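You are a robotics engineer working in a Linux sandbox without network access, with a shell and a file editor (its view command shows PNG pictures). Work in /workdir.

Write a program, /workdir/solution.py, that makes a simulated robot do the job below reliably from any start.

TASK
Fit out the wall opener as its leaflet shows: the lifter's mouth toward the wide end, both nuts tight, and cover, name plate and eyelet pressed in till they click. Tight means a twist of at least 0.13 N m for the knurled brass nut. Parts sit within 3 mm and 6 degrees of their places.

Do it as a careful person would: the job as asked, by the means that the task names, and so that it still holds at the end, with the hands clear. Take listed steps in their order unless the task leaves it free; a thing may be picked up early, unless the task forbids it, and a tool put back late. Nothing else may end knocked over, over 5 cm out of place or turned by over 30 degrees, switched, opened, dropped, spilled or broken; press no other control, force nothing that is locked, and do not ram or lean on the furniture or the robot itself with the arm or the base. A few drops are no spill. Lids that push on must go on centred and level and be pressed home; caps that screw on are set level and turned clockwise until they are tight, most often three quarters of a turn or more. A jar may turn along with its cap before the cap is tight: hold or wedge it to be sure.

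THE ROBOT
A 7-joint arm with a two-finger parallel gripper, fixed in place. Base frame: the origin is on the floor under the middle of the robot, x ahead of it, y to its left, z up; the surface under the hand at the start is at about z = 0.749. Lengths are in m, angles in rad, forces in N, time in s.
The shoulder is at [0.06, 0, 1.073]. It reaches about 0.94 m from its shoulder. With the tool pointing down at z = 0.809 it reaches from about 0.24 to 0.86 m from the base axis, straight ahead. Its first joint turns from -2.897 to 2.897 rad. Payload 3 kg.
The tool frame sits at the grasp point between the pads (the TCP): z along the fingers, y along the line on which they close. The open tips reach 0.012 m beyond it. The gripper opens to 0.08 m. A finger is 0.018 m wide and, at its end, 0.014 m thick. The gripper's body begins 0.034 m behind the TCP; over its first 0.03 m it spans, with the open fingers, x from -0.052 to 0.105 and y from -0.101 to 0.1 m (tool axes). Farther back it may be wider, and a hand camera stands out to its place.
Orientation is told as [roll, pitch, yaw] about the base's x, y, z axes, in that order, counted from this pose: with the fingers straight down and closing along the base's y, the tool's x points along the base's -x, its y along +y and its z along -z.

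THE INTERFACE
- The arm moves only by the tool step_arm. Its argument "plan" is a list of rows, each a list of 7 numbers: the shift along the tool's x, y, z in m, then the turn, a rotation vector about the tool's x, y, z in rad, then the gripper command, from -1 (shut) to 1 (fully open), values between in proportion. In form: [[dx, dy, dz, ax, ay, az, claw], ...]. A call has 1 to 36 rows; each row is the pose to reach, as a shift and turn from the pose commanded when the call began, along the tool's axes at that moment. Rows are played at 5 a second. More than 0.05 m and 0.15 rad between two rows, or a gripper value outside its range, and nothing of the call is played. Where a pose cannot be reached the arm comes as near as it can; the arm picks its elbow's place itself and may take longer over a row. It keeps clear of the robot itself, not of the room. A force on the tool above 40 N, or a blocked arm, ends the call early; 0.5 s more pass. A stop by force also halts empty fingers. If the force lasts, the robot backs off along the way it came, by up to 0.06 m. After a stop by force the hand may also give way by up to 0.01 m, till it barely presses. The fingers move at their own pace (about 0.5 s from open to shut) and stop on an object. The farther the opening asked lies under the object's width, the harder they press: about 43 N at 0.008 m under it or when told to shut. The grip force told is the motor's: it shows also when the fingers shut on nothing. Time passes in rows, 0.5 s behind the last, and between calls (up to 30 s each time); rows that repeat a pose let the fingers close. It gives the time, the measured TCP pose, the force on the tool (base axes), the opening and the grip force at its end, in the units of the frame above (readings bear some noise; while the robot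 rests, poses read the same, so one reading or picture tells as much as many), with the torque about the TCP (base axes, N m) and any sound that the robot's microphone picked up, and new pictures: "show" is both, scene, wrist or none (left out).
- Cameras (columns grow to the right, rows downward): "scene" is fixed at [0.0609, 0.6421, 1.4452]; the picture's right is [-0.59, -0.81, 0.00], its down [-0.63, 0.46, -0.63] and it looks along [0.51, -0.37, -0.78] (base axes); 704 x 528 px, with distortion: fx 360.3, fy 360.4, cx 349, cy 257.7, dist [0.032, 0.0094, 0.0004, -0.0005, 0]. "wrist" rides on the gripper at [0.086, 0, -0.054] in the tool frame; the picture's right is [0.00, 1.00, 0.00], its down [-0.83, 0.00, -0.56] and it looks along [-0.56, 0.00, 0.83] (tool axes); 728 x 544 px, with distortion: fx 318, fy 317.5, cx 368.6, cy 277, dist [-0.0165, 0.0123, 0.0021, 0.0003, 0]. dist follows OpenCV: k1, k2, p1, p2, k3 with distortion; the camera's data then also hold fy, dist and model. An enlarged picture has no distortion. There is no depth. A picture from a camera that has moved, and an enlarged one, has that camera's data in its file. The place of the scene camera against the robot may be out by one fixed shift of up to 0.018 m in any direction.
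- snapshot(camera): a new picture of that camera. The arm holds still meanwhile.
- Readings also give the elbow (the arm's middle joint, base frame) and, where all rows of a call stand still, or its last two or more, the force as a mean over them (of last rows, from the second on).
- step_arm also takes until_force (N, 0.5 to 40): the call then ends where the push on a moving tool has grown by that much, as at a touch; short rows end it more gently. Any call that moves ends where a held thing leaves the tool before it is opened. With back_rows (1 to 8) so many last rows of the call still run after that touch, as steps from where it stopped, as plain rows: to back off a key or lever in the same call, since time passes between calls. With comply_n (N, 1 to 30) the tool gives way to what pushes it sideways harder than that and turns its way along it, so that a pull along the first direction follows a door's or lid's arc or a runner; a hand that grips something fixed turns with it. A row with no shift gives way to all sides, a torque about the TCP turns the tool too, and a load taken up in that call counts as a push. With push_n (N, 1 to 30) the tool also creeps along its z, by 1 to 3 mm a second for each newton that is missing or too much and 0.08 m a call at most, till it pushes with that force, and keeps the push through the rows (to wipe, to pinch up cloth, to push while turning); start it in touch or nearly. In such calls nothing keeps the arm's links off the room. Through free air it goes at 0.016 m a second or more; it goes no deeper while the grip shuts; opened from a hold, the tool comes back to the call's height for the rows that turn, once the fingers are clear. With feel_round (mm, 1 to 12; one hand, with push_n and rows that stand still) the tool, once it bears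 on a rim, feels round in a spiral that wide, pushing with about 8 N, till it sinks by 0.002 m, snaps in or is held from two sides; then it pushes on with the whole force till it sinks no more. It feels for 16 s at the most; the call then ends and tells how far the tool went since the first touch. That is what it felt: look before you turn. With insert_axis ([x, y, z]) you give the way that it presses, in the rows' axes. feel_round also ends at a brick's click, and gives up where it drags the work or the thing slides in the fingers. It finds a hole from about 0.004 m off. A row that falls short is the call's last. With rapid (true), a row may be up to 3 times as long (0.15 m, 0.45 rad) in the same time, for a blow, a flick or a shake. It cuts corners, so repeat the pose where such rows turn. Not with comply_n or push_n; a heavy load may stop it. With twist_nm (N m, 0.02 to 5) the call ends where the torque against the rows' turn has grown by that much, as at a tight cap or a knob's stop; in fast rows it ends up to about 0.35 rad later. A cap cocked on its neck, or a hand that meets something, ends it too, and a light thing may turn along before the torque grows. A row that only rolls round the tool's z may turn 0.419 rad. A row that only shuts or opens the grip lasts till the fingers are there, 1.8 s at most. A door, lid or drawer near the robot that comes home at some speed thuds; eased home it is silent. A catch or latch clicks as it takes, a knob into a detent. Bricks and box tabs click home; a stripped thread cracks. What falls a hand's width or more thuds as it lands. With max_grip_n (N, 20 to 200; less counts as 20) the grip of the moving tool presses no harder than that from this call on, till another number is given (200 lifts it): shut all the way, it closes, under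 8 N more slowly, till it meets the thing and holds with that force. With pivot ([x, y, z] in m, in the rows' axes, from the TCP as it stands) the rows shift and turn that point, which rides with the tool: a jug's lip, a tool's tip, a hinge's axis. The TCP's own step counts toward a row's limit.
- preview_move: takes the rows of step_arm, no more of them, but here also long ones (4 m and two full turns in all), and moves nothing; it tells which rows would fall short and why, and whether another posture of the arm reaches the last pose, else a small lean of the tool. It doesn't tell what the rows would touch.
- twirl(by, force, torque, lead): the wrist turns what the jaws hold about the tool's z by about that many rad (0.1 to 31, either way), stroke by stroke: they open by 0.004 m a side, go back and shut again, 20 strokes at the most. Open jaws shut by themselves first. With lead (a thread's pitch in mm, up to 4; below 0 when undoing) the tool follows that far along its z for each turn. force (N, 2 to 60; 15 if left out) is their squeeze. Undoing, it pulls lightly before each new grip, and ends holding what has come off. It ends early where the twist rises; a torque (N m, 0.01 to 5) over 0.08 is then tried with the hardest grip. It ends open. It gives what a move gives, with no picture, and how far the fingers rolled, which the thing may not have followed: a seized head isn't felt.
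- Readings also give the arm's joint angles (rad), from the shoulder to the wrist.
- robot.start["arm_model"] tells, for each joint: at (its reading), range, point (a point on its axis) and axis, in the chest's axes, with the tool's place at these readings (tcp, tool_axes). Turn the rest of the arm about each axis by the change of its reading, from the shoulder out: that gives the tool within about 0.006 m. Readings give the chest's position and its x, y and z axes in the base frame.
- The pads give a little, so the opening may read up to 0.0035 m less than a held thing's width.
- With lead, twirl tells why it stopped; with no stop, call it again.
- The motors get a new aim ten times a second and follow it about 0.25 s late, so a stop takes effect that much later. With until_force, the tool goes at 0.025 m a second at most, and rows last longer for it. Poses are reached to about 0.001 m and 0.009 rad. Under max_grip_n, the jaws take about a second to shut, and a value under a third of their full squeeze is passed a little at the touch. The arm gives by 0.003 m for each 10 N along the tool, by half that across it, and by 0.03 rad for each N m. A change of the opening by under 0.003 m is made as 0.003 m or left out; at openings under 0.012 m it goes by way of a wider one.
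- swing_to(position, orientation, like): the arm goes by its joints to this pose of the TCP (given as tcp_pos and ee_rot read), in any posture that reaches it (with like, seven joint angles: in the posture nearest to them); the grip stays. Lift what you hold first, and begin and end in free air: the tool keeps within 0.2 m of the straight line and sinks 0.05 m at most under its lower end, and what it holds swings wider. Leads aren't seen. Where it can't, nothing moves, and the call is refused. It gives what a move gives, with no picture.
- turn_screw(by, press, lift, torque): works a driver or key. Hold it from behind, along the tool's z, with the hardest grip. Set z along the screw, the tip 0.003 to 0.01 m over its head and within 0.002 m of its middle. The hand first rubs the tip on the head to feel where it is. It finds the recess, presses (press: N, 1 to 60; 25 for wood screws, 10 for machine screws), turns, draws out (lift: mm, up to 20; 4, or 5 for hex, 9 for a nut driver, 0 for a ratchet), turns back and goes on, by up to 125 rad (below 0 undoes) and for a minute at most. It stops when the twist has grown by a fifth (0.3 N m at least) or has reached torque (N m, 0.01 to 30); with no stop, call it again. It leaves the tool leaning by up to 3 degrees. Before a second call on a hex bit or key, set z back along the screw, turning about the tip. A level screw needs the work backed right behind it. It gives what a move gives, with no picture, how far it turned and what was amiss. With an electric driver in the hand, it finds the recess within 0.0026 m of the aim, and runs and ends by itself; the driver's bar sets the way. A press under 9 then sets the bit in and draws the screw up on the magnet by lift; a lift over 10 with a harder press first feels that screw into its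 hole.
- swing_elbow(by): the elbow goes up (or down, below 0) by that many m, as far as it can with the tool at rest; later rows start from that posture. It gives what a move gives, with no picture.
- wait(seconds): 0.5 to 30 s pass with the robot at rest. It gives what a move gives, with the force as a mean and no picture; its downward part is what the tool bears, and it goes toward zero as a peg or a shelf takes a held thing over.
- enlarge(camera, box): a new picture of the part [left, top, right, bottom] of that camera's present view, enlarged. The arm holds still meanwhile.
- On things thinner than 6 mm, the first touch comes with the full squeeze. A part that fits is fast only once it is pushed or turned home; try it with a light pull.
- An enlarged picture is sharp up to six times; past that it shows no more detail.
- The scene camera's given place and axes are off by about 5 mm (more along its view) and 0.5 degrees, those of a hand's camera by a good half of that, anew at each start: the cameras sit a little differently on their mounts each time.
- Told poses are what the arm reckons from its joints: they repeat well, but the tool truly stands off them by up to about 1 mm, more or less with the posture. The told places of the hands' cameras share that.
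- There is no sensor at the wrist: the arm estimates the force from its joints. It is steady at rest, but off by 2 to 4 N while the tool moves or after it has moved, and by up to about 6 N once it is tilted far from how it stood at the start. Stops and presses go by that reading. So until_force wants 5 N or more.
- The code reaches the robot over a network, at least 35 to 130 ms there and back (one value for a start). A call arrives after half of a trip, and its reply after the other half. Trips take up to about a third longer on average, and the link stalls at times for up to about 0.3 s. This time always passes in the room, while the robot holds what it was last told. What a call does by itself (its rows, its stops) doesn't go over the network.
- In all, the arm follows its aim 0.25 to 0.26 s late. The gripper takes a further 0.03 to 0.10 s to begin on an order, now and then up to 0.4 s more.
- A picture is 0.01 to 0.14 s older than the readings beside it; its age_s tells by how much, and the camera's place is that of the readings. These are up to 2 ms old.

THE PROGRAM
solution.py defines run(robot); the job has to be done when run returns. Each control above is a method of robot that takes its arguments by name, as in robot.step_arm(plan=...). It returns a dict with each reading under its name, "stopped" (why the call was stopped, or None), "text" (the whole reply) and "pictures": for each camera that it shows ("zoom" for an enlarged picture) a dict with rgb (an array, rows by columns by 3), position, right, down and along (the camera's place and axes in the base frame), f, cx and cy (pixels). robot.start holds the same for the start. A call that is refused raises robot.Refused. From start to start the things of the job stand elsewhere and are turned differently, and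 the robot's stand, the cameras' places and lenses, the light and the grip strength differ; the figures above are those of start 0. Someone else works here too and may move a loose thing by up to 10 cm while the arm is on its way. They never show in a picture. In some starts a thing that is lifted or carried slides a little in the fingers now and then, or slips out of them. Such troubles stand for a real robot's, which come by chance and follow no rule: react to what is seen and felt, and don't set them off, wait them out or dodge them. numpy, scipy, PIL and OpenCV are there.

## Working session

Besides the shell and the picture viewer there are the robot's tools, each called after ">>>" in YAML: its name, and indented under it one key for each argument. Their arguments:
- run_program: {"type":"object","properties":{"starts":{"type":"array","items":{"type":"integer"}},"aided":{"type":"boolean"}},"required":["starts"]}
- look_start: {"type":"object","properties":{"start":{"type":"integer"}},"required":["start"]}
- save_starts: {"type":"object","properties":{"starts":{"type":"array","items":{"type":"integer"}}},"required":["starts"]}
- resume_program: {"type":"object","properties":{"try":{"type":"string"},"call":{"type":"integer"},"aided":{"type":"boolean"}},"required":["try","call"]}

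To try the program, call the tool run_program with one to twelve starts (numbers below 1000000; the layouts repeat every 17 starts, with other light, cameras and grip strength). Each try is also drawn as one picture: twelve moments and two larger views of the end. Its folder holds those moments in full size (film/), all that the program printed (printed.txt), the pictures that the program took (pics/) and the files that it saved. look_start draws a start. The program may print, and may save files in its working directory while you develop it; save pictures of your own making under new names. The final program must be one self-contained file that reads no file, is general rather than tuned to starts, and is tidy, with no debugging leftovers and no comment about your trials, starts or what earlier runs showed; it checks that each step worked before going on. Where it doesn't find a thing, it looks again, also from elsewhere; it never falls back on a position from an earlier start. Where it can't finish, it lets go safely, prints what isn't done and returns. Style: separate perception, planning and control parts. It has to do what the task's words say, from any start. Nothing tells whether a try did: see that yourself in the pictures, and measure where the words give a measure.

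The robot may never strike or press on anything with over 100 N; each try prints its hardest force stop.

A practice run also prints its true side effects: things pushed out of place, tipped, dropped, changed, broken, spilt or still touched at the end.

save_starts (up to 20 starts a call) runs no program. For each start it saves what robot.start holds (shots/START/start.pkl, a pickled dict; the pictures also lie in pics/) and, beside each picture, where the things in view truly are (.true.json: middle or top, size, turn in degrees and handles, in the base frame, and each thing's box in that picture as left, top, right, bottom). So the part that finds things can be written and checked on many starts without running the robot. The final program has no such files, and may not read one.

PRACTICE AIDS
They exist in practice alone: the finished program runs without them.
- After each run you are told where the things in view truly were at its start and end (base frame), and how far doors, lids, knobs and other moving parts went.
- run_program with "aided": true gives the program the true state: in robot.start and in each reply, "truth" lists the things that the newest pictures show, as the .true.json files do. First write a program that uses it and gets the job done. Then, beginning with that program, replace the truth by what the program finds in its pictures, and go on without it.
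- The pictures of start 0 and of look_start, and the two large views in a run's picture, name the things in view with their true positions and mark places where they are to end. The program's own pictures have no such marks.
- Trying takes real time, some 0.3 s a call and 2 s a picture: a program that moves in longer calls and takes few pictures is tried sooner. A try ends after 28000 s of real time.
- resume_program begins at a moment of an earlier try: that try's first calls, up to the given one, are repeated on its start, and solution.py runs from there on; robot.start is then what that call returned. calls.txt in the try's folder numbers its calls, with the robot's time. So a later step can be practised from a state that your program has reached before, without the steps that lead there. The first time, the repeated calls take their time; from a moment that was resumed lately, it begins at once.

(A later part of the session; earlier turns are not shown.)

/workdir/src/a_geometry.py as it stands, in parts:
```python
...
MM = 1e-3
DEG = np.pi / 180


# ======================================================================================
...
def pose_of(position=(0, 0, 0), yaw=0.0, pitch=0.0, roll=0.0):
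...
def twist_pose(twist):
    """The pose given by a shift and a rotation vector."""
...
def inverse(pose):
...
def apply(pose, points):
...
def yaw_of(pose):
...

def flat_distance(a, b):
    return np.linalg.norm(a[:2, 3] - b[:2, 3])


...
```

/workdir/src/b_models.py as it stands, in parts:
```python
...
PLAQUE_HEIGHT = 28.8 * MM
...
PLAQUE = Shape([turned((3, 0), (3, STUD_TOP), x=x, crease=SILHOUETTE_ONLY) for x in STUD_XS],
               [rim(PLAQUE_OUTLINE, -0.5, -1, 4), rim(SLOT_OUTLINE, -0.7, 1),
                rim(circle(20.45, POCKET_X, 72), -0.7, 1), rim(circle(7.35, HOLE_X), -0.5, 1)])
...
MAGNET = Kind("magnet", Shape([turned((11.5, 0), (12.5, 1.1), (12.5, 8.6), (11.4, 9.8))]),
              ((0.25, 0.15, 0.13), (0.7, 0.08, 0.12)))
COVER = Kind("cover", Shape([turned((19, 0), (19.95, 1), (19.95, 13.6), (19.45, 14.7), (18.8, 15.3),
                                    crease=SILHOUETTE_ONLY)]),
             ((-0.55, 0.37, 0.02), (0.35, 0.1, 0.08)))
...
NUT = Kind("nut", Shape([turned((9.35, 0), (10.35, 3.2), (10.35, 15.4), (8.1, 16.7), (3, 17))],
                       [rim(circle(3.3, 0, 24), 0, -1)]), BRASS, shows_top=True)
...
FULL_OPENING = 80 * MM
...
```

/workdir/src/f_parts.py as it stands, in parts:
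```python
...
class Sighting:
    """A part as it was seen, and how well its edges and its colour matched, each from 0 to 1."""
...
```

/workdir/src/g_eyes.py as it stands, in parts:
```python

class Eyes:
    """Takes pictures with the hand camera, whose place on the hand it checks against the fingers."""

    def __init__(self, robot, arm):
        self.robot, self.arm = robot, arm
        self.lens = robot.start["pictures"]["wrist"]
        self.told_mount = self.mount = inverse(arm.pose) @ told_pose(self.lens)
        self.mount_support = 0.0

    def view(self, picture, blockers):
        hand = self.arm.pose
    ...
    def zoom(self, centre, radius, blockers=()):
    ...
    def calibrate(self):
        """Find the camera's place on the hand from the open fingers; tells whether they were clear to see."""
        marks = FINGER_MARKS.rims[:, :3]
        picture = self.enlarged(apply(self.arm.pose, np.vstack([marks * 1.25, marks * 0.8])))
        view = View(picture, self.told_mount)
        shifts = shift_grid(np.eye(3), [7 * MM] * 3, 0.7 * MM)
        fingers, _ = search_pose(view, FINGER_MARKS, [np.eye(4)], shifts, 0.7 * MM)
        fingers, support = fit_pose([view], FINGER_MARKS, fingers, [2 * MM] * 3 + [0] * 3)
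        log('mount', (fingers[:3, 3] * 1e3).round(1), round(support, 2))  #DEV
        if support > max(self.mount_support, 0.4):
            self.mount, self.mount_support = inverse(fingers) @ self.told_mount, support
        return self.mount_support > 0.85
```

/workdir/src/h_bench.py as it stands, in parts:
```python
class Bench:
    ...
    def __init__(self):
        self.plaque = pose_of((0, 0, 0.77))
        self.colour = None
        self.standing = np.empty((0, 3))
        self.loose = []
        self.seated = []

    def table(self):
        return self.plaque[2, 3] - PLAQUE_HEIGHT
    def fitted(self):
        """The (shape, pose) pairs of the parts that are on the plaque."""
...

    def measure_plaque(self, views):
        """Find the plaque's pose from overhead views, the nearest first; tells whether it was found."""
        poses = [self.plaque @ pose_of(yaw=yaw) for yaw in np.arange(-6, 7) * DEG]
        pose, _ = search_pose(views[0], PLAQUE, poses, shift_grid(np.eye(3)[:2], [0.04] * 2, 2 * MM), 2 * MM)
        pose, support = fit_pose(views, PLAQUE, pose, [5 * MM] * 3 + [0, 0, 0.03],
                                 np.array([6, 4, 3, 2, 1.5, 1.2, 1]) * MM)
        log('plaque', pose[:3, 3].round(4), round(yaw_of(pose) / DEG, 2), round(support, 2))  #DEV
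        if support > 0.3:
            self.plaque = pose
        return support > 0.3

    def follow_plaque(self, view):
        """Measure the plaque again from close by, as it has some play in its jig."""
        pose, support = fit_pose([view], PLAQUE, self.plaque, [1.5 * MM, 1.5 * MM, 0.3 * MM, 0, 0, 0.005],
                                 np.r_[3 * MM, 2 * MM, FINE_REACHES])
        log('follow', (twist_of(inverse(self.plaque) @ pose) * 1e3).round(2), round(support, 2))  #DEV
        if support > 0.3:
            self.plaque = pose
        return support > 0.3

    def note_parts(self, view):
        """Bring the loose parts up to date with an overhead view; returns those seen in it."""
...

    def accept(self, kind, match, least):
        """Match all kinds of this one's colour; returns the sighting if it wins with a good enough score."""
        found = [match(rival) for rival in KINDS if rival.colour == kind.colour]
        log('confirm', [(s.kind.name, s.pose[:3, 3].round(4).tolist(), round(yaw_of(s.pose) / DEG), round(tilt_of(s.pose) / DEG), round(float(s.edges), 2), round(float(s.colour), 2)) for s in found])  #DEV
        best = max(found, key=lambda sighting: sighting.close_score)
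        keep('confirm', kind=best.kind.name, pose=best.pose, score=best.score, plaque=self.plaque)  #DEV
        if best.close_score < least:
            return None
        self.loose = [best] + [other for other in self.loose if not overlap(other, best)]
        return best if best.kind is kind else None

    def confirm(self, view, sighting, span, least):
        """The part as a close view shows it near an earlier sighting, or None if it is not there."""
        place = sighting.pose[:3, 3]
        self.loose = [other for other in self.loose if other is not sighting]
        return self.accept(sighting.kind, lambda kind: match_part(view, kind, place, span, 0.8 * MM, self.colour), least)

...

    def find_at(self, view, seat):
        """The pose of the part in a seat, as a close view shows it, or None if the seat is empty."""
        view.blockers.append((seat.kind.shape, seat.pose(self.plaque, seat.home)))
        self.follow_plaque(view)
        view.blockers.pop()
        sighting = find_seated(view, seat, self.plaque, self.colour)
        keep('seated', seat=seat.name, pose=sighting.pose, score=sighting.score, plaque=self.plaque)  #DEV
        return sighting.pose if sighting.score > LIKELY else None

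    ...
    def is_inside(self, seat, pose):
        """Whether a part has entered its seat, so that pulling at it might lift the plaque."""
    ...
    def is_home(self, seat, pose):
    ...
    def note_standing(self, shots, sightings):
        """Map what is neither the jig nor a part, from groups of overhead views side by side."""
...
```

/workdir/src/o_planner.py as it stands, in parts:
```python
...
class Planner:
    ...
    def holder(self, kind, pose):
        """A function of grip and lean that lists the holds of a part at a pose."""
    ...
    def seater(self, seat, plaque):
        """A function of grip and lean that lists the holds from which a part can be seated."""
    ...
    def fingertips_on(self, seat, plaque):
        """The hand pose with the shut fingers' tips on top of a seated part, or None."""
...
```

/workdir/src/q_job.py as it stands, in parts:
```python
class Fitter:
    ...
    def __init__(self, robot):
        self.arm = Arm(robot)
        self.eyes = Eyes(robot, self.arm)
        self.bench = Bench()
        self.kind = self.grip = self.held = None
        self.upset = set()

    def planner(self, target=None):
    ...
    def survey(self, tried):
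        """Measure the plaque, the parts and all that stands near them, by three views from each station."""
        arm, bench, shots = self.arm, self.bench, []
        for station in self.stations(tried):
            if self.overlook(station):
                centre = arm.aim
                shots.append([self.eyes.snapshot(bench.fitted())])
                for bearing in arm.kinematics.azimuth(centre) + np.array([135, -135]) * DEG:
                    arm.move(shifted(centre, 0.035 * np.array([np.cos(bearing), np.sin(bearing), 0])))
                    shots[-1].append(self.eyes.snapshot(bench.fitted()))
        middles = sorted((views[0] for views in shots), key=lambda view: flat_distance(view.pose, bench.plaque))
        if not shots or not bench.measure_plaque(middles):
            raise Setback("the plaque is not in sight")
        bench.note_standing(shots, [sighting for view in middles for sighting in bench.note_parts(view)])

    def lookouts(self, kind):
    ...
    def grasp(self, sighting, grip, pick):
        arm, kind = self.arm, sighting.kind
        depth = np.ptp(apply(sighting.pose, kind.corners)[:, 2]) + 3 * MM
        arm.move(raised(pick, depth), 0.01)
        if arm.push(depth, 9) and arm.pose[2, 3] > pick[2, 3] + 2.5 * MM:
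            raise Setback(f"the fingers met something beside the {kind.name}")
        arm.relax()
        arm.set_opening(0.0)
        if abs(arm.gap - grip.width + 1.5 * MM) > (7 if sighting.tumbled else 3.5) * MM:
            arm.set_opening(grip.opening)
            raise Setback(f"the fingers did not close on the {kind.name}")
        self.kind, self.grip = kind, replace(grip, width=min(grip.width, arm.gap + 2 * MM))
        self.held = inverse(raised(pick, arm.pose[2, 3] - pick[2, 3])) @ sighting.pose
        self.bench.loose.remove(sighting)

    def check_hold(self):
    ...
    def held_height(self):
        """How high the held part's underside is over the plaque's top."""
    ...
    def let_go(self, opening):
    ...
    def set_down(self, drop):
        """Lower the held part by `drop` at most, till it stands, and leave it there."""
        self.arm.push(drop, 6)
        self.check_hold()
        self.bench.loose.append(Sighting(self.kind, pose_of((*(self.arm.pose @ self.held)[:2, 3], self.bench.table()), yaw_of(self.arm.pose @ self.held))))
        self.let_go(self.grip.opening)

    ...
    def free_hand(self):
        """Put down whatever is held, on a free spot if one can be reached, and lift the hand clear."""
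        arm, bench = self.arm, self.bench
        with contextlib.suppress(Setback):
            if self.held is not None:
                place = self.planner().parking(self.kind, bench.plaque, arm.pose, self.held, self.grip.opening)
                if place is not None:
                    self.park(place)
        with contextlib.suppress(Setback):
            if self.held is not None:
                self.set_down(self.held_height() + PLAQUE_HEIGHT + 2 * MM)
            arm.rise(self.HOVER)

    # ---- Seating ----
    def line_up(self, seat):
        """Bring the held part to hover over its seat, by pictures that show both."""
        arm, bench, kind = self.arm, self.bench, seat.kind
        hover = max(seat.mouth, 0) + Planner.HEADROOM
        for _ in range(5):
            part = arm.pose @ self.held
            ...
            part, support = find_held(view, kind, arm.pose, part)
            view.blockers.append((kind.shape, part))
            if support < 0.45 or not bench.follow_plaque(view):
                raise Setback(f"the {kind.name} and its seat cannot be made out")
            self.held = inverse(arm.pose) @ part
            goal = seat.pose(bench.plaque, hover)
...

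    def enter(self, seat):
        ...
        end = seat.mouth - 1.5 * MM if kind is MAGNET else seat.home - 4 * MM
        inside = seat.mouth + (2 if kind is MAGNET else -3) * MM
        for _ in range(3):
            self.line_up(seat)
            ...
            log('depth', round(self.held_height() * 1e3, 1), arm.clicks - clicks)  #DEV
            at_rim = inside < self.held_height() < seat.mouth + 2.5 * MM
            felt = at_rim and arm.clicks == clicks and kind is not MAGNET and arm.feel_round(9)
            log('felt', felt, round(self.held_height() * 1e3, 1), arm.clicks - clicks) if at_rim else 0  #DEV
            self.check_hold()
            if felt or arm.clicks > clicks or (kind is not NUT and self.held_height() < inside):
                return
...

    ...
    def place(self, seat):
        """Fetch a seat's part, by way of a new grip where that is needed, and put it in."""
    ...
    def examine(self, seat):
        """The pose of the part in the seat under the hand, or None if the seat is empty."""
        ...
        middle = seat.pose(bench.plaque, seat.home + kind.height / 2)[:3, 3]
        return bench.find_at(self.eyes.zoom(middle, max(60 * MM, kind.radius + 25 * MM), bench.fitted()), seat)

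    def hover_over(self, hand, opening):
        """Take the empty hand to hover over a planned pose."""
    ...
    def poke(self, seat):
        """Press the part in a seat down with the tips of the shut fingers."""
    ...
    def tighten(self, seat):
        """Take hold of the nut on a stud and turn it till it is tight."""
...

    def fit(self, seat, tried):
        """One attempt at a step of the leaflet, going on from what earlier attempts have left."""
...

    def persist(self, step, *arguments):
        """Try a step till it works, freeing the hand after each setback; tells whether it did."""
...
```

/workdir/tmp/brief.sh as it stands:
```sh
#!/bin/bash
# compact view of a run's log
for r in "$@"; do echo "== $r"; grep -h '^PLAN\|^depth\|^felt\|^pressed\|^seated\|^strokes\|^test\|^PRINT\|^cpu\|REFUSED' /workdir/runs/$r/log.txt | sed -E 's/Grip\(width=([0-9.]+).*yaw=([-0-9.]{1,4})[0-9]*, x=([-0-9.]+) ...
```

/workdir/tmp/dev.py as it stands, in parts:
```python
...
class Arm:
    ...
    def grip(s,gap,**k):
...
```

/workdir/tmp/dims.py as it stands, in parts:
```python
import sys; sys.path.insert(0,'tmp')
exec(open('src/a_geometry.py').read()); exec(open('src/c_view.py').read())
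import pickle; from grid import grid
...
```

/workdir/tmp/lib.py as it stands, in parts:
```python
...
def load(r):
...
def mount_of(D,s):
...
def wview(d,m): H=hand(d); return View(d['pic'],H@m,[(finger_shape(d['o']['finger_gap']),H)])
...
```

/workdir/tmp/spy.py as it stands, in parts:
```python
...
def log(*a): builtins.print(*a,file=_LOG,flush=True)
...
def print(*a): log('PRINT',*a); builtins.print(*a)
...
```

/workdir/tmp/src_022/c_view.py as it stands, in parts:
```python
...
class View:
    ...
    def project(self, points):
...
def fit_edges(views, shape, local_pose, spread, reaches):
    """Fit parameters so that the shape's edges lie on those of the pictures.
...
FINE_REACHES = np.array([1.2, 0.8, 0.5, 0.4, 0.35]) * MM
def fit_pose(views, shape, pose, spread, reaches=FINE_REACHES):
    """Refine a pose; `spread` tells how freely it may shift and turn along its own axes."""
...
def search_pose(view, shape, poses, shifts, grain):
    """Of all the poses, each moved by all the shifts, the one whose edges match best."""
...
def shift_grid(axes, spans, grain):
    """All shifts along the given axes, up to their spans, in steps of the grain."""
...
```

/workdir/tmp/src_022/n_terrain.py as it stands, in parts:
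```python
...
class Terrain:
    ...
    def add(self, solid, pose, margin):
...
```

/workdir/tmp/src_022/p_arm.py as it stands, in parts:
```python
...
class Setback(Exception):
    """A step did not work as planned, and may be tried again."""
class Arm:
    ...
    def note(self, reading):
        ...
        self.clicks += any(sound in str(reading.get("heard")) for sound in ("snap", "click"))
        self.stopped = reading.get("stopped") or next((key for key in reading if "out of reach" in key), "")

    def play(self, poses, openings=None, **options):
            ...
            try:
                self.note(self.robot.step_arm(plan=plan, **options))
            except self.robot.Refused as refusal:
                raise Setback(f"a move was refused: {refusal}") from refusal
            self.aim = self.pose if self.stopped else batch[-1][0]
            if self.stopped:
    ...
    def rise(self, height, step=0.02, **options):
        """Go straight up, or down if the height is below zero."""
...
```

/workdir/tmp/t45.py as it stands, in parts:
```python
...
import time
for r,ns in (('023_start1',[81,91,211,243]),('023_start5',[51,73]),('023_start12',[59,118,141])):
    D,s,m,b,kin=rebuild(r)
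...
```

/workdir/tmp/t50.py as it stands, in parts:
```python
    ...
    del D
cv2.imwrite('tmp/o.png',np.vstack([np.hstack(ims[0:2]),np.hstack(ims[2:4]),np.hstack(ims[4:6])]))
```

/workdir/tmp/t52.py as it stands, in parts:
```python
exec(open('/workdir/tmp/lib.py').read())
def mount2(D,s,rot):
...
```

```bash
cd /workdir && tmp/brief.sh 024_start18 024_start21 024_start27 | sed 's/test //g' | cut -c1-420
```

```text
== 024_start18

PLAN magnet True w0.025 yaw0.0 x0.0 y0.0 p0.011 1.7 lean 8;PRINT Setback: the magnet is no longer where it was.;seated [0.2 0.2 2.3 -22.7 37.2 0. ] 0.44 0.46 0.09;
PLAN magnet True w0.025 yaw0.0 x0.0 y0.0 p0.011 0.0 lean 0;
PLAN magnet True w0.025 yaw0.0 x0.0 y0.0 p0.011 0.0 lean 0;PRINT drop magnet 0.06 -0.075;PRINT Setback: the magnet slipped out of the fingers.;seated [0.2 0.2 2.3 -16. 43.4 0. ] 0.45 0.47 0.1;
PLAN magnet True w0.025 yaw0.0 x0.0 y0.0 p0.011 0.0 lean 0;
PLAN magnet True w0.025 yaw0.0 x0.0 y0.0 p0.011 0.0 lean 0;depth -5.8 0;seated [-0.4 0.2 0.2 -17.5 -8.3 0. ] 0.81 0.79 1.0;
PLAN cover True w0.039799999999999995 yaw0.0 x0.0 y0.0 p0.011 4.8 lean 43;PRINT drop cover 0.063 -0.092;PRINT Setback: the cover slipped out of the fingers.;seated [0.3 0. -7.2 0.2 -4.7 -0. ] 0.19 0.66 0.48;PRINT Setback: the tumbled cover cannot be reached.;seated [0.3 0. -7.2 1.1 -3.1 0. ] 0.18 0.66 0.43;PRINT Setback: the tumbled cover cannot be reached.;seated [0. -0. -0.7 1.7 -1.2 -0. ] 0.18 0.13 0.47;PRINT Setb
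== 024_start21

PLAN magnet True w0.025 yaw0.0 x0.0 y0.0 p0.011 0.8 lean -8;PRINT drop magnet 0.037 -0.091;PRINT Setback: the magnet slipped out of the fingers.;seated [0.2 -0.1 2. 25.4 13.9 0. ] 0.41 0.49 0.21;
PLAN magnet True w0.025 yaw0.0 x0.0 y0.0 p0.011 0.7 lean -8;
PLAN magnet True w0.025 yaw0.0 x0.0 y0.0 p0.011 0.7 lean -8;depth -6.7 0;seated [-0.4 -0.2 -0.2 10.4 -2.7 -0. ] 0.74 0.82 1.0;
PLAN cover True w0.039799999999999995 yaw0.0 x0.0 y0.0 p0.011 0.8 lean -8;PRINT drop cover 0.025 -0.067;PRINT Setback: the cover slipped out of the fingers.;seated [0. -0.1 4.3 2.9 0.2 -0. ] 0.19 0.21 0.4;
PLAN right cover w0.039799999999999995 yaw0.0 x0.0 y0.0 p0.011 12.6 lean 0 22 tilt 25 3;
PLAN cover True w0.039799999999999995 yaw0.0 x0.0 y0.0 p0.011 0.8 lean -8;
PLAN cover True w0.039799999999999995 yaw0.0 x0.0 y0.0 p0.011 0.8 lean -8;depth -5.6 1;seated [0. -0.1 -0.2 -8.3 -6.2 -0. ] 0.93 0.96 1.0;
PLAN name plate True w0.026000000000000002 yaw-1.5 x0.0 y0.0 p0.011 2.2 lean 8;PRINT drop name plate 0.092 -0.087;PRINT Setback: the name plate slipped out of the fingers.;seated [-0.1 -0.2 2.5 -7.9 -3. -4.5] 0.07 0.07 0.02;
PLAN right name plate w0.026000000000000002 yaw1.57 x0.0 y0.0 p0.011 13.7 lean -15 15 tilt 32 2;
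PLAN name plate True w0.026000000000000002 yaw-1.5 x0.0 y0.0 p0.011 1.9 lean 8;depth -1.4 0;felt True -3.4 0;pressed 18 787.1 0;pressed 32 785.6 1;seated [0. 0.1 1.1 31.6 -0.8 -1.6] 0.7 0.77 1.0;
PLAN eyelet True w0.024 yaw0.0 x0.0 y0.0 p0.011 1.1 lean -8;PRINT drop eyelet -0.129 -0.095;PRINT Setback: the eyelet slipped out of the fingers.;seated [-0.1 0. 4. -3. -10.5 0. ] 0.08 0.0 0.6;
PLAN right eyelet w0.024 yaw0.0 x0.0 y0.0 p0.011 70.8 lean -29 50 tilt 180 101;
PLAN right eyelet w0.024 yaw0.0 x0.0 y0.0 p0.011 12.5 lean 8 -33 tilt 59 18;PRINT Setback: the eyelet slipped out of the fingers.;seated [0.1 0.1 4.7 -3.8 15.5 -0. ] 0.07 0.09 0.6;
PLAN right eyelet w0.024 yaw0.0 x0.0 y0.0 p0.011 12.2 lean 0 50 tilt 59 9;
PLAN eyelet True w0.024 yaw0.0 x0.0 y0.0 p0.011 1.1 lean -8;PRINT Setback: the eyelet slipped out of the fingers.;seated [0.1 0.1 4.6 -5.7 1.3 0. ] 0.08 0.08 0.59;
PLAN right eyelet w0.024 yaw0.0 x0.0 y0.0 p0.011 12.4 lean 8 -33 tilt 59 18;
PLAN eyelet True w0.024 yaw0.0 x0.0 y0.0 p0.011 1.2 lean -8;
PLAN eyelet True w0.024 yaw0.0 x0.0 y0.0 p0.011 1.2 lean -8;depth -6.9 1;seated [-0.1 -0.4 0.9 5.7 -5.1 -0. ] 0.83 0.98 1.0;
PLAN lifter True w0.04 yaw3.14 x0.002 y0.0 p0.011 2.3 lean 0;PRINT drop lifter -0.021 -0.043;PRINT Setback: the lifter slipped out of the fingers.;seated [-0.2 0.2 6.3 -34.6 7.7 -2.5] 0.12 0.14 0.2;
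PLAN lifter True w0.04 yaw3.14 x0.002 y0.0 p0.011 2.1 lean 0;PRINT Setback: the lifter slipped out of the fingers.;seated [-0.1 0.3 6.2 -25.4 4.9 -2.8] 0.08 0.11 0.2;
PLAN lifter True w0.04 yaw0 x0.002 y0.0 p0.011 3.1 lean 0;depth -0.0 0;seated [0.1 0.1 -0.1 -1.9 -2.8 -0.8] 0.78 0.77 1.0;PRINT Setback: the nut cannot be reached.;seated [0.2 0.1 8.9 -10.6 18. 0. ] 0.03 0.0 0.62;PRINT Setback: the nut cannot be reached.;seated [-0. -0.1 8.5 27. 7.6 -0. ] 0.02 0.0 0.64;
PLAN first nut True w0.0206 yaw0.0 x0.0 y0.0 p0.011 1.2 lean 0;
PLAN first nut True w0.0206 yaw0.0 x0.0 y0.0 p0.011 1.2 lean 0;PRINT drop first nut -0.021 -0.048;PRINT Setback: the nut slipped out of the fingers.;seated [0.2 0.1 9. 9.4 17.5 0. ] 0.02 0.0 0.62;
PLAN right first nut w0.0206 yaw0.0 x0.0 y0.0 p0.011 14.0 lean 0 0 tilt 1 1;PRINT Setback: the nut slipped out of the fingers.;seated [0.1 0.1 9.2 -8.4 12.7 -0. ] 0.03 0.1 0.63;
PLAN first nut True w0.0206 yaw0.0 x0.0 y0.0 p0.011 1.1 lean 0;
PLAN first nut True w0.0206 yaw0.0 x0.0 y0.0 p0.011 1.1 lean 0;depth 12.3 0;felt True 12.4 0;seated [-0.1 -0.2 6.5 -3.7 -15.7 0. ] 0.7 0.96 1.0;seated [-0.2 0.1 7. 3.2 -0.5 0. ] 0.79 0.99 1.0;1;2;3;seated [-0.2 -0.1 0.5 0.9 -29.7 -0. ] 0.7 0.71 1.0;
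PLAN second nut True w0.0206 yaw0.0 x0.0 y0.0 p0.011 1.8 lean 0;
PLAN second nut True w0.0206 yaw0.0 x0.0 y0.0 p0.011 1.8 lean 0;PRINT drop second nut -0.082 -0.027;PRINT Setback: the nut slipped out of the fingers.;seated [-0.3 -0. 8.9 -10.1 -17. 0. ] 0.0 0.14 0.79;PRINT Setback: no nut is in sight.;seated [-0. -0. 9. -7. 8.8 -0. ] 0.01 0.12 0.79;PRINT Setback: no nut is in sight.;seated [-0.1 -0. 9.4 -4.8 -9.6 -0. ] 0.02 0.12 0.78;PRINT Setback: no nut is in sight.;seated [-0.2 
== 024_start27

PLAN magnet False w0.025 yaw0.0 x0.0 y0.0 p0.011 2.8 lean -22;
PLAN magnet True w0.025 yaw0.0 x0.0 y0.0 p0.011 0.0 lean 0;PRINT drop magnet 0.065 -0.089;PRINT Setback: the magnet slipped out of the fingers.;seated [0.1 -0.1 2.2 12.6 37.1 0. ] 0.51 0.47 0.13;
PLAN magnet True w0.025 yaw0.0 x0.0 y0.0 p0.011 0.0 lean 0;
PLAN magnet True w0.025 yaw0.0 x0.0 y0.0 p0.011 0.0 lean 0;depth -5.7 0;seated [-0.1 0.2 0.6 -12.4 7.8 -0. ] 0.85 0.76 1.0;
PLAN cover True w0.039799999999999995 yaw0.0 x0.0 y0.0 p0.011 0.0 lean 0;PRINT drop cover 0.023 -0.094;PRINT Setback: the cover slipped out of the fingers.;seated [0.4 0.1 -8.6 18.4 -9. -0. ] 0.2 0.73 0.37;
PLAN cover True w0.039799999999999995 yaw0.0 x0.0 y0.0 p0.011 0.0 lean 0;
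PLAN cover True w0.039799999999999995 yaw0.0 x0.0 y0.0 p0.011 0.0 lean 0;depth -5.2 0;pressed 18 782.6 0;pressed 32 782.3 0;seated [-0.1 -0.4 -0.2 -16.3 7.8 -0. ] 0.86 0.72 0.94;pressed 18 792.9 0;pressed 32 792.7 0;seated [-0.1 0.7 1.3 1.5 -17.1 0. ] 0.71 0.96 1.0;PRINT Setback: the cover is not all the way home.;seated [-0.1 0.7 1.4 0.3 -16.6 0. ] 0.72 0.97 1.0;pressed 18 792.8 0;pressed 32 792.7 0;seated [-0. 0.9 
PLAN name plate True w0.06 yaw3.14 x0.003 y0.0 p0.011 1.0 lean 0;PRINT drop name plate 0.099 -0.095;PRINT Setback: the name plate slipped out of the fingers.;seated [-0.2 -0.3 -2.9 -6. -9. -2.3] 0.09 0.1 0.02;
PLAN right name plate w0.026000000000000002 yaw1.57 x0.0 y0.0 p0.011 13.5 lean -15 15 tilt 32 1;
PLAN name plate True w0.06 yaw3.14 x0.003 y0.0 p0.011 0.9 lean 0;depth -3.8 0;pressed 18 786.8 0;pressed 32 785.0 1;seated [-0.3 0.1 0.1 -0.9 -0.2 -2.1] 0.8 0.8 1.0;
PLAN eyelet True w0.024 yaw0.0 x0.0 y0.0 p0.011 1.5 lean -15;PRINT drop eyelet -0.131 -0.096;PRINT Setback: the eyelet slipped out of the fingers.;seated [0. 0. 3.5 -2. -4. -0. ] 0.13 0.1 0.46;
PLAN right eyelet w0.024 yaw0.0 x0.0 y0.0 p0.011 70.9 lean -29 50 tilt 180 101;
PLAN eyelet True w0.024 yaw0.0 x0.0 y0.0 p0.011 1.6 lean -15;
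PLAN eyelet True w0.024 yaw0.0 x0.0 y0.0 p0.011 1.6 lean -15;depth -1.3 0;felt True -6.5 0;pressed 18 785.6 1;seated [0.1 -0.1 0.4 0.2 1.1 -0. ] 0.86 0.91 1.0;
PLAN lifter True w0.04 yaw3.14 x0.002 y0.0 p0.011 1.0 lean -8;PRINT drop lifter -0.04 -0.092;PRINT Setback: the lifter slipped out of the fingers.;seated [0. 0.1 5.9 -4.6 8.9 -3.3] 0.06 0.06 0.19;
PLAN right lifter w0.03 yaw1.57 x0.0017 y0.008 p0.011 18.4 lean -29 50 tilt 94 15;PRINT Setback: the lifter slipped out of the fingers.;seated [-0. 0.2 6.2 -6.2 11.8 -2.9] 0.07 0.07 0.12;
PLAN right lifter w0.03 yaw-1.5 x0.0017 y0.008 p0.011 19.6 lean 50 -33 tilt 95 12;
PLAN lifter True w0.04 yaw3.14 x0.002 y0.0 p0.011 1.5 lean 0;depth 0.5 0;seated [-1.2 0.5 0. 2. -2.7 -1.9] 0.61 0.76 1.0;
PLAN first nut True w0.0206 yaw0.0 x0.0 y0.0 p0.011 5.0 lean -15;PRINT drop first nut -0.022 -0.093;PRINT Setback: the nut slipped out of the fingers.;seated [0. -0.2 9.5 10.9 1.9 -0. ] 0.17 0.15 0.36;
PLAN right first nut w0.0206 yaw0.0 x0.0 y0.0 p0.011 88.1 lean 22 -33 tilt 180 125;
PLAN right first nut w0.0206 yaw0.0 x0.0 y0.0 p0.011 19.1 lean -15 50 tilt 90 25;
PLAN first nut True w0.0206 yaw0.0 x0.0 y0.0 p0.011 0.1 lean 0;
PLAN first nut True w0.0206 yaw0.0 x0.0 y0.0 p0.011 0.1 lean 0;depth 12.0 0;felt True 11.6 0;seated [0. -0. 6.1 -2.5 -6.5 -0. ] 0.73 0.67 1.0;seated [0.4 0.2 7. -4.8 5.4 -0. ] 0.81 1.0 1.0;1;2;3;seated [0. 0. 0.1 -6.3 3.1 -0. ] 0.69 0.71 1.0;
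PLAN second nut True w0.0206 yaw0.0 x0.0 y0.0 p0.011 0.6 lean 0;
PLAN second nut True w0.0206 yaw0.0 x0.0 y0.0 p0.011 0.6 lean 0;PRINT drop second nut -0.045 -0.087;PRINT Setback: the nut slipped out of the fingers.;seated [-0. -0. 8.7 2.9 -5.2 -0. ] 0.01 0.0 0.67;
PLAN right second nut w0.0206 yaw0.0 x0.0 y0.0 p0.011 71.2 lean -29 50 tilt 180 101;
PLAN right second nut w0.0206 yaw0.0 x0.0 y0.0 p0.011 14.9 lean -22 50 tilt 90 18;
PLAN second nut True w0.0206 yaw0.0 x0.0 y0.0 p0.011 0.7 lean 0;
PLAN second nut True w0.0206 yaw0.0 x0.0 y0.0 p0.011 0.7 lean 0;depth 11.7 0;felt True 11.3 0;seated [-0.1 -0.2 6.5 -6.5 -2.7 -0. ] 0.78 0.85 1.0;seated [0.3 0.3 7.1 -1.5 7.9 -0. ] 0.75 0.84 1.0;0;1;2;0;0;0;0;0;0;1;PRINT Setback: the second nut did not come tight.;seated [0.3 -0.1 0.7 0.5 -0.2 0. ] 0.76 0.79 1.0;seated [-0.2 -0.1 -0.1 5.3 -3.7 0. ] 0.77 0.75 1.0;1;2;3;seated [0.1 -0. 0.7 -9.4 2.4 0. ] 0.78 0.81 1.0;P
```

```bash
cd /workdir && cat > tmp/t54.py <<'EOF'
exec(open('/workdir/tmp/lib.py').read())
rows=[]
for r in ['024_start27','024_start26','023_start12','024_start30']:
    D,s=load(r); m,su=mount_of(D,s); ims=[]
    for d in D:
        k=d.get('kept',{})
        P=None
        if 'confirm' in k and k['confirm']['kind']=='cover' and d['o']['tcp_pos'][2]<0.85: P=k['confirm']['pose']
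        if 'held' in k and k['held']['kind']=='cover': P=k['held']['firm'][0]
        if 'seated' in k and k['seated']['seat']=='cover' and k['seated']['score']>0.4: P=k['seated']['pose']
        if P is None: continue
        v=wview(d,m); c=v.project(apply(P,COVER.middle)); rad=v.focal[0]*0.028/apply(inverse(v.pose),P[:3,3])[2]
        M=np.array([[1,0,0],[0,1,0.]])*(150/rad); M[:,2]=150-c*150/rad
        im=cv2.warpAffine(v.rgb[...,::-1],M,(300,300),flags=cv2.INTER_CUBIC)
        im=(255*(im/255.)**0.6).astype(np.uint8)
        t=[t for t in d['truth'] or [] if 'cover' in t['name']]
        cv2.putText(im,'%s %d'%(r,d['n']),(5,15),0,0.5,(255,255,0),1)
        ims.append(im)
    if t: print(t)
    ims=ims[:6]+[np.zeros((300,300,3),np.uint8)]*(6-len(ims[:6])); rows.append(np.hstack(ims)); del D
cv2.imwrite('tmp/o.png',np.vstack(rows))
EOF
python tmp/t54.py
```

```text
[{'name': 'walnut magnet cover', 'centre': [0.581, 0.46, 0.772], 'size': [0.04, 0.04, 0.016], 'yaw': 121.0, 'tilt': 180, 'foot_top_z': [0.764, 0.78]}]
[{'name': 'walnut magnet cover', 'centre': [0.531, 0.409, 0.772], 'size': [0.04, 0.04, 0.016], 'yaw': -61.0, 'tilt': 180, 'foot_top_z': [0.764, 0.78]}]
[{'name': 'walnut magnet cover', 'centre': [0.493, 0.632, 0.772], 'size': [0.04, 0.04, 0.016], 'yaw': -46.0, 'tilt': 180, 'foot_top_z': [0.764, 0.78]}]
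[{'name': 'walnut magnet cover', 'centre': [0.58, 0.459, 0.772], 'size': [0.04, 0.04, 0.016], 'yaw': -48.0, 'tilt': 0, 'foot_top_z': [0.764, 0.78]}]
```

View /workdir/tmp/o.png

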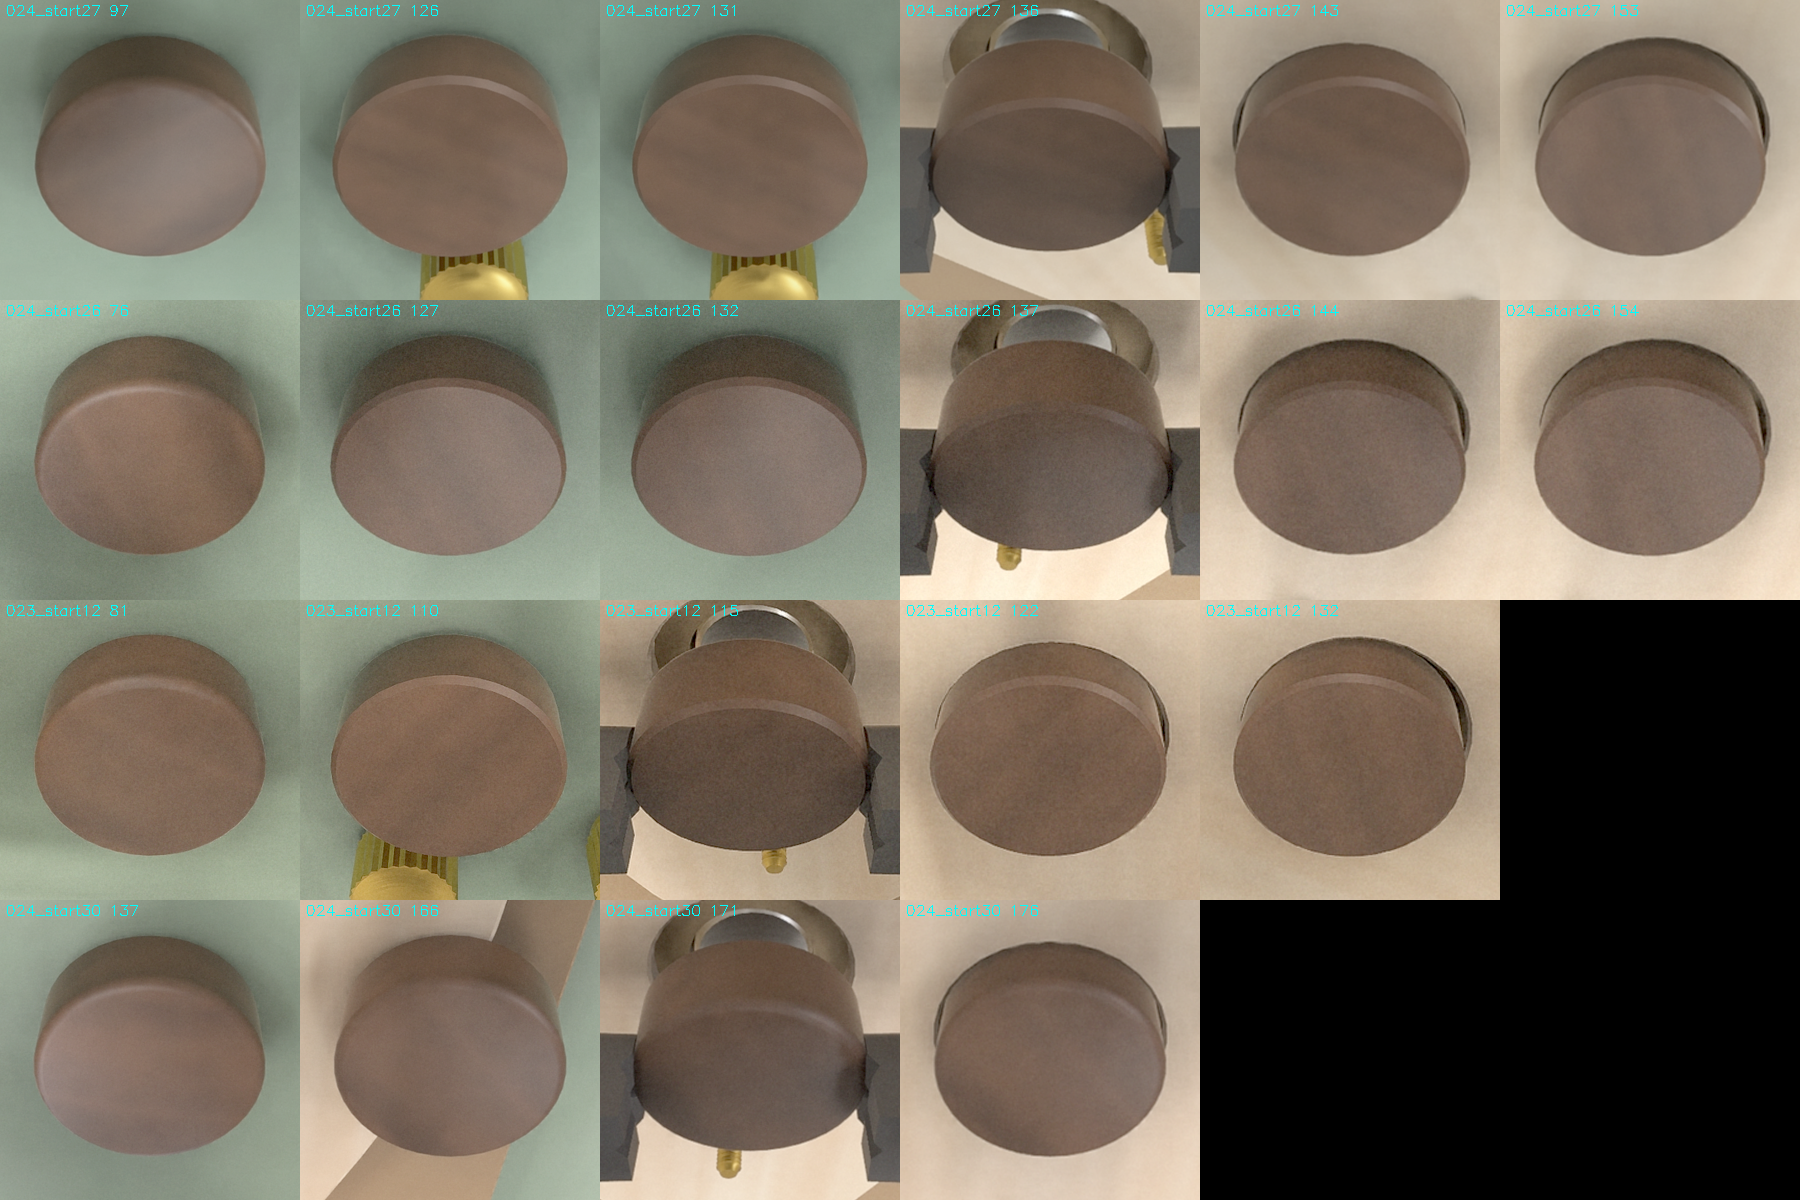

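```bash
cd /workdir && cp -r src tmp/src_024 && python - <<'EOF'
import re
def sub(f,a,b):
    s=open(f).read(); assert s.count(a)==1,(f,a,s.count(a)); open(f,'w').write(s.replace(a,b))
sub('src/g_eyes.py','fingers, [2 * MM] * 3 + [0] * 3)','fingers, [2 * MM] * 3 + [AIM_ERROR] * 3)')
sub('src/g_eyes.py','''

class Eyes:''','''

AIM_ERROR = 0.3 * DEG


class Eyes:''')
sub('src/h_bench.py','''    def measure_plaque(self, views):
        """Find the plaque's pose from overhead views, the nearest first; tells whether it was found."""
        poses = [self.plaque @ pose_of(yaw=yaw) for yaw in np.arange(-6, 7) * DEG]
        pose, _ = search_pose(views[0], PLAQUE, poses, shift_grid(np.eye(3)[:2], [0.04] * 2, 2 * MM), 2 * MM)
        pose, support = fit_pose(views, PLAQUE, pose, [5 * MM] * 3 + [0, 0, 0.03],
                                 np.array([6, 4, 3, 2, 1.5, 1.2, 1]) * MM)
        log('plaque', pose[:3, 3].round(4), round(yaw_of(pose) / DEG, 2), round(support, 2))  #DEV
        if support > 0.3:
            self.plaque = pose
        return support > 0.3
''','''    def measure_plaque(self, views, pivot):
        """Find the plaque's pose from overhead views, and with it how the camera is turned about a pivot
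        in its own frame. Returns that correction to the camera's pose, or None if the plaque is not found."""
        def correction(values):
            return pose_of(pivot) @ twist_pose(np.r_[0, 0, 0, values[6:]]) @ pose_of(-pivot)

        nearest = min(views, key=lambda view: flat_distance(view.pose, self.plaque))
        poses = [self.plaque @ pose_of(yaw=yaw) for yaw in np.arange(-6, 7) * DEG]
        pose, _ = search_pose(nearest, PLAQUE, poses, shift_grid(np.eye(3)[:2], [0.04] * 2, 2 * MM), 2 * MM)
        values, support = fit_edges(
            views, PLAQUE, lambda values, view: inverse(view.pose @ correction(values)) @ pose @ twist_pose(values),
            [5 * MM] * 3 + [0, 0, 0.03] + [AIM_ERROR] * 3, np.array([6, 4, 3, 2, 1.5, 1.2, 1]) * MM)
        log('plaque', (pose @ twist_pose(values))[:3, 3].round(4), round(yaw_of(pose @ twist_pose(values)) / DEG, 2), (values[6:] / DEG).round(2), round(support, 2))  #DEV
        if support < 0.45:
            return None
        self.plaque = pose @ twist_pose(values)
        return correction(values)
''')
sub('src/q_job.py','''        middles = sorted((views[0] for views in shots), key=lambda view: flat_distance(view.pose, bench.plaque))
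        if not shots or not bench.measure_plaque(middles):
            raise Setback("the plaque is not in sight")
        bench.note_standing(shots, [sighting for view in middles for sighting in bench.note_parts(view)])
''','''        views = sum(shots, [])
        correction = bench.measure_plaque(views, inverse(self.eyes.mount)[:3, 3]) if views else None
        if correction is None:
            raise Setback("the plaque is not in sight")
        self.eyes.mount = self.eyes.mount @ correction
        for view in views:
            view.pose = view.pose @ correction
        middles = sorted(views[::3], key=lambda view: flat_distance(view.pose, bench.plaque))
        bench.note_standing(shots, [sighting for view in middles for sighting in bench.note_parts(view)])
''')
sub('src/q_job.py','''        inside = seat.mouth + (2 if kind is MAGNET else -3) * MM
''','''        inside = seat.mouth + {MAGNET: 2, NUT: 0.5}.get(kind, -2.5) * MM
''')
sub('src/q_job.py','''            at_rim = inside < self.held_height() < seat.mouth + 2.5 * MM
''','''            at_rim = -3 * MM < self.held_height() - seat.mouth < 2.5 * MM
''')
sub('src/q_job.py','''(kind is not NUT and self.held_height() < inside)''','''self.held_height() < inside''')
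sub('src/q_job.py','''                self.set_down(self.held_height() + PLAQUE_HEIGHT + 2 * MM)
            arm.rise(self.HOVER)
''','''                self.set_down(self.held_height() + PLAQUE_HEIGHT + 2 * MM)
            self.let_go(max(arm.opening, min(arm.gap + 8 * MM, FULL_OPENING)))
''')
sub('src/q_job.py','''        return bench.find_at(self.eyes.zoom(middle, max(60 * MM, kind.radius + 25 * MM), bench.fitted()), seat)
''','''        view = self.eyes.zoom(middle, max(60 * MM, kind.radius + 25 * MM), bench.fitted())
        if not bench.follow_plaque(view, (kind.shape, seat.pose(bench.plaque, seat.home))):
            raise Setback("the plaque is not where it was")
        return bench.find_at(view, seat)
''')
sub('src/q_job.py','''            view.blockers.append((kind.shape, part))
            if support < 0.45 or not bench.follow_plaque(view):
''','''            if support < 0.45 or not bench.follow_plaque(view, (kind.shape, part)):
''')
sub('src/h_bench.py','''    def follow_plaque(self, view):
        """Measure the plaque again from close by, as it has some play in its jig."""
        pose, support = fit_pose([view], PLAQUE, self.plaque, [1.5 * MM, 1.5 * MM, 0.3 * MM, 0, 0, 0.005],
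                                 np.r_[3 * MM, 2 * MM, FINE_REACHES])
''','''    def follow_plaque(self, view, blocker):
        """Measure the plaque again from close by, as it has some play in its jig; tells whether it is there."""
        view.blockers.append(blocker)
        pose, support = fit_pose([view], PLAQUE, self.plaque, [1.5 * MM, 1.5 * MM, 0.3 * MM, 0, 0, 0.005],
                                 np.r_[3 * MM, 2 * MM, FINE_REACHES])
        view.blockers.pop()
''')
sub('src/h_bench.py','''        view.blockers.append((seat.kind.shape, seat.pose(self.plaque, seat.home)))
        self.follow_plaque(view)
        view.blockers.pop()
''','')
sub('src/p_arm.py','''        self.stopped = reading.get("stopped") or next((key for key in reading if "out of reach" in key), "")
''','''        self.stopped = reading.get("stopped") or ""
''')
sub('src/p_arm.py','''                self.note(self.robot.step_arm(plan=plan, **options))
            except self.robot.Refused as refusal:
                raise Setback(f"a move was refused: {refusal}") from refusal
''','''                reading = self.robot.step_arm(plan=plan, **options)
            except self.robot.Refused as refusal:
                raise Setback(f"a move was refused: {refusal}") from refusal
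            self.note(reading)
            if any("out of reach" in key for key in reading) and distance(self.pose, batch[-1][0]) > 4 * MM:
                self.stopped = "out of reach"
''')
sub('src/a_geometry.py','''def flat_distance(a, b):''','''def distance(a, b):
    return np.linalg.norm(a[:3, 3] - b[:3, 3])


def flat_distance(a, b):''')
EOF
grep -n 'distance = \|distance <' src/*.py
```

```text
src/f_parts.py:65:    distance = np.hypot(*np.meshgrid(steps, steps))
src/f_parts.py:66:    disc, ring = distance <= inner, (distance > inner + 2) & (distance <= outer)
```

```bash
cd /workdir && cat > tmp/ed.py <<'EOF'
def sub(f,a,b):
    f='/workdir/src/'+f if not f.startswith(('src','tmp','/')) else f
    s=open(f).read(); assert s.count(a)==1,(f,a,s.count(a)); open(f,'w').write(s.replace(a,b))
EOF
python - <<'EOF'
exec(open('tmp/ed.py').read())
sub('f_parts.py','distance = np.hypot','radii = np.hypot')
sub('f_parts.py','distance <= inner, (distance > inner + 2) & (distance <= outer)','radii <= inner, (radii > inner + 2) & (radii <= outer)')
sub('p_arm.py','self.stopped = "out of reach"','self.stopped = self.stopped or "out of reach"')
sub('q_job.py','self.let_go(max(arm.opening, min(arm.gap + 8 * MM, FULL_OPENING)))','self.let_go(arm.gap + 7 * MM if arm.opening < arm.gap - 2 * MM else arm.opening)')
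# turning over
sub('h_bench.py','''        self.seated = []
''','''        self.seated = []
        self.tops = {}
''')
sub('h_bench.py','''            return None
        x, y, z = sighting.pose[:3, 3]
''','''            return None
        if not seat.kind.shows_top and sighting.pose[:3, 2] @ self.tops.get(seat.kind, UP) < 0:
            sighting.pose = sighting.pose @ pose_of(2 * seat.kind.middle, roll=np.pi)
        x, y, z = sighting.pose[:3, 3]
''')
sub('h_bench.py','''    def find_at(self''','''    def note_left(self, kind, pose):
        """Note that a part left the fingers at this pose: where to look for it, and which way its top faced."""
        self.loose.append(Sighting(kind, pose_of((*apply(pose, kind.middle)[:2], self.table()), yaw_of(pose))))
        self.tops[kind] = pose[:3, 2]

    def find_at(self''')
sub('a_geometry.py','''DEG = np.pi / 180
''','''DEG = np.pi / 180
UP = np.array([0.0, 0.0, 1.0])
''')
sub('q_job.py','''            self.held = None
            self.bench.loose.append(Sighting(self.kind, pose_of((*self.arm.pose[:2, 3], self.bench.table()))))
''','''            self.bench.note_left(self.kind, self.arm.pose @ self.held)
            self.held = None
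''')
sub('q_job.py','''        self.bench.loose.append(Sighting(self.kind, pose_of((*(self.arm.pose @ self.held)[:2, 3], self.bench.table()), yaw_of(self.arm.pose @ self.held))))
''','''        self.bench.note_left(self.kind, self.arm.pose @ self.held)
''')
sub('q_job.py','''        self.bench.loose.remove(sighting)
''','''        self.bench.forget(sighting)
''')
sub('h_bench.py','''        self.loose = [other for other in self.loose if other is not sighting]
        return self.accept''','''        self.forget(sighting)
        return self.accept''')
sub('h_bench.py','''    def accept(self''','''    def forget(self, sighting):
        self.loose = [other for other in self.loose if other is not sighting]

    def accept(self''')
s=open('src/q_job.py').read()
a=s.index('    def fit(self, seat, tried):'); b=s.index('    def persist(')
s=s[:a]+'''    def take_out(self, seat, part):
        """Lift out a part that lies in its seat upside down, and leave it on the bench to be turned over."""
        planner, kind = self.planner(), seat.kind
        transfer = planner.transfer(kind, planner.holder(kind, part), planner.seater(seat, self.bench.plaque))
        self.hover_over(transfer.pick, transfer.grip and transfer.grip.opening)
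        self.grasp(Sighting(kind, part), transfer.grip, transfer.pick)
        self.free_hand()
        self.bench.tops[kind] = -UP

    def fit(self, seat, tried):
        """One attempt at a step of the leaflet, going on from what earlier attempts have left."""
        arm, bench, part = self.arm, self.bench, None
        if tried % 3 == 2:
            self.survey(tried)
        if tried:
            self.upset.add(seat.kind)
            self.hover_over(self.planner().fingertips_on(seat, bench.plaque), FULL_OPENING)
            part = self.examine(seat)
        else:
            arm.clicked = False
        if part is None or (tried > 2 and not bench.is_inside(seat, part)):
            arm.clicked = False
            self.place(seat)
            part = self.examine(seat)
        if part is None and not (seat.clicks and arm.clicked):
            raise Setback(f"the {seat.name} is not in its seat")
        if seat.kind is NUT:
            self.tighten(seat)
        elif arm.clicked if seat.clicks else bench.is_home(seat, part):
            return
        else:
            self.poke(seat)
        part = self.examine(seat)
        if seat.clicks and arm.clicked:
            return
        if part is None or not bench.is_home(seat, part):
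            raise Setback(f"the {seat.name} is not all the way home")
        if seat.clicks and not seat.kind.shows_top:
            self.take_out(seat, part)
        if seat.clicks:
            raise Setback(f"the {seat.name} did not click")

'''+s[b:]
open('src/q_job.py','w').write(s)
EOF
grep -n 'clicks' src/*.py
```

```text
src/b_models.py:104:    def clicks(self):
src/h_bench.py:132:        return self.height(pose) < seat.home + (1.2 if seat.clicks else 2.5) * MM and tilt_of(pose) < 4 * DEG
src/p_arm.py:19:        self.clicks = 0
src/p_arm.py:28:        self.clicks += any(sound in str(reading.get("heard")) for sound in ("snap", "click"))
src/q_job.py:259:            clicks = arm.clicks
src/q_job.py:261:            log('depth', round(self.held_height() * 1e3, 1), arm.clicks - clicks)  #DEV
src/q_job.py:263:            felt = at_rim and arm.clicks == clicks and kind is not MAGNET and arm.feel_round(9)
src/q_job.py:264:            log('felt', felt, round(self.held_height() * 1e3, 1), arm.clicks - clicks) if at_rim else 0  #DEV
src/q_job.py:266:            if felt or arm.clicks > clicks or self.held_height() < inside:
src/q_job.py:272:    def press(self, clicks):
src/q_job.py:273:        """Press down, harder each time, till more than so many clicks have been heard."""
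src/q_job.py:275:            if self.arm.clicks == clicks:
src/q_job.py:277:                log('pressed', force, round(self.arm.pose[2, 3] * 1e3, 1), self.arm.clicks - clicks)  #DEV
src/q_job.py:291:        clicks = arm.clicks
src/q_job.py:293:        if seat.clicks:
src/q_job.py:294:            self.press(clicks)
src/q_job.py:326:        if seat.clicks:
src/q_job.py:327:            self.press(arm.clicks)
src/q_job.py:403:        if part is None and not (seat.clicks and arm.clicked):
src/q_job.py:407:        elif arm.clicked if seat.clicks else bench.is_home(seat, part):
src/q_job.py:412:        if seat.clicks and arm.clicked:
src/q_job.py:416:        if seat.clicks and not seat.kind.shows_top:
src/q_job.py:418:        if seat.clicks:
```

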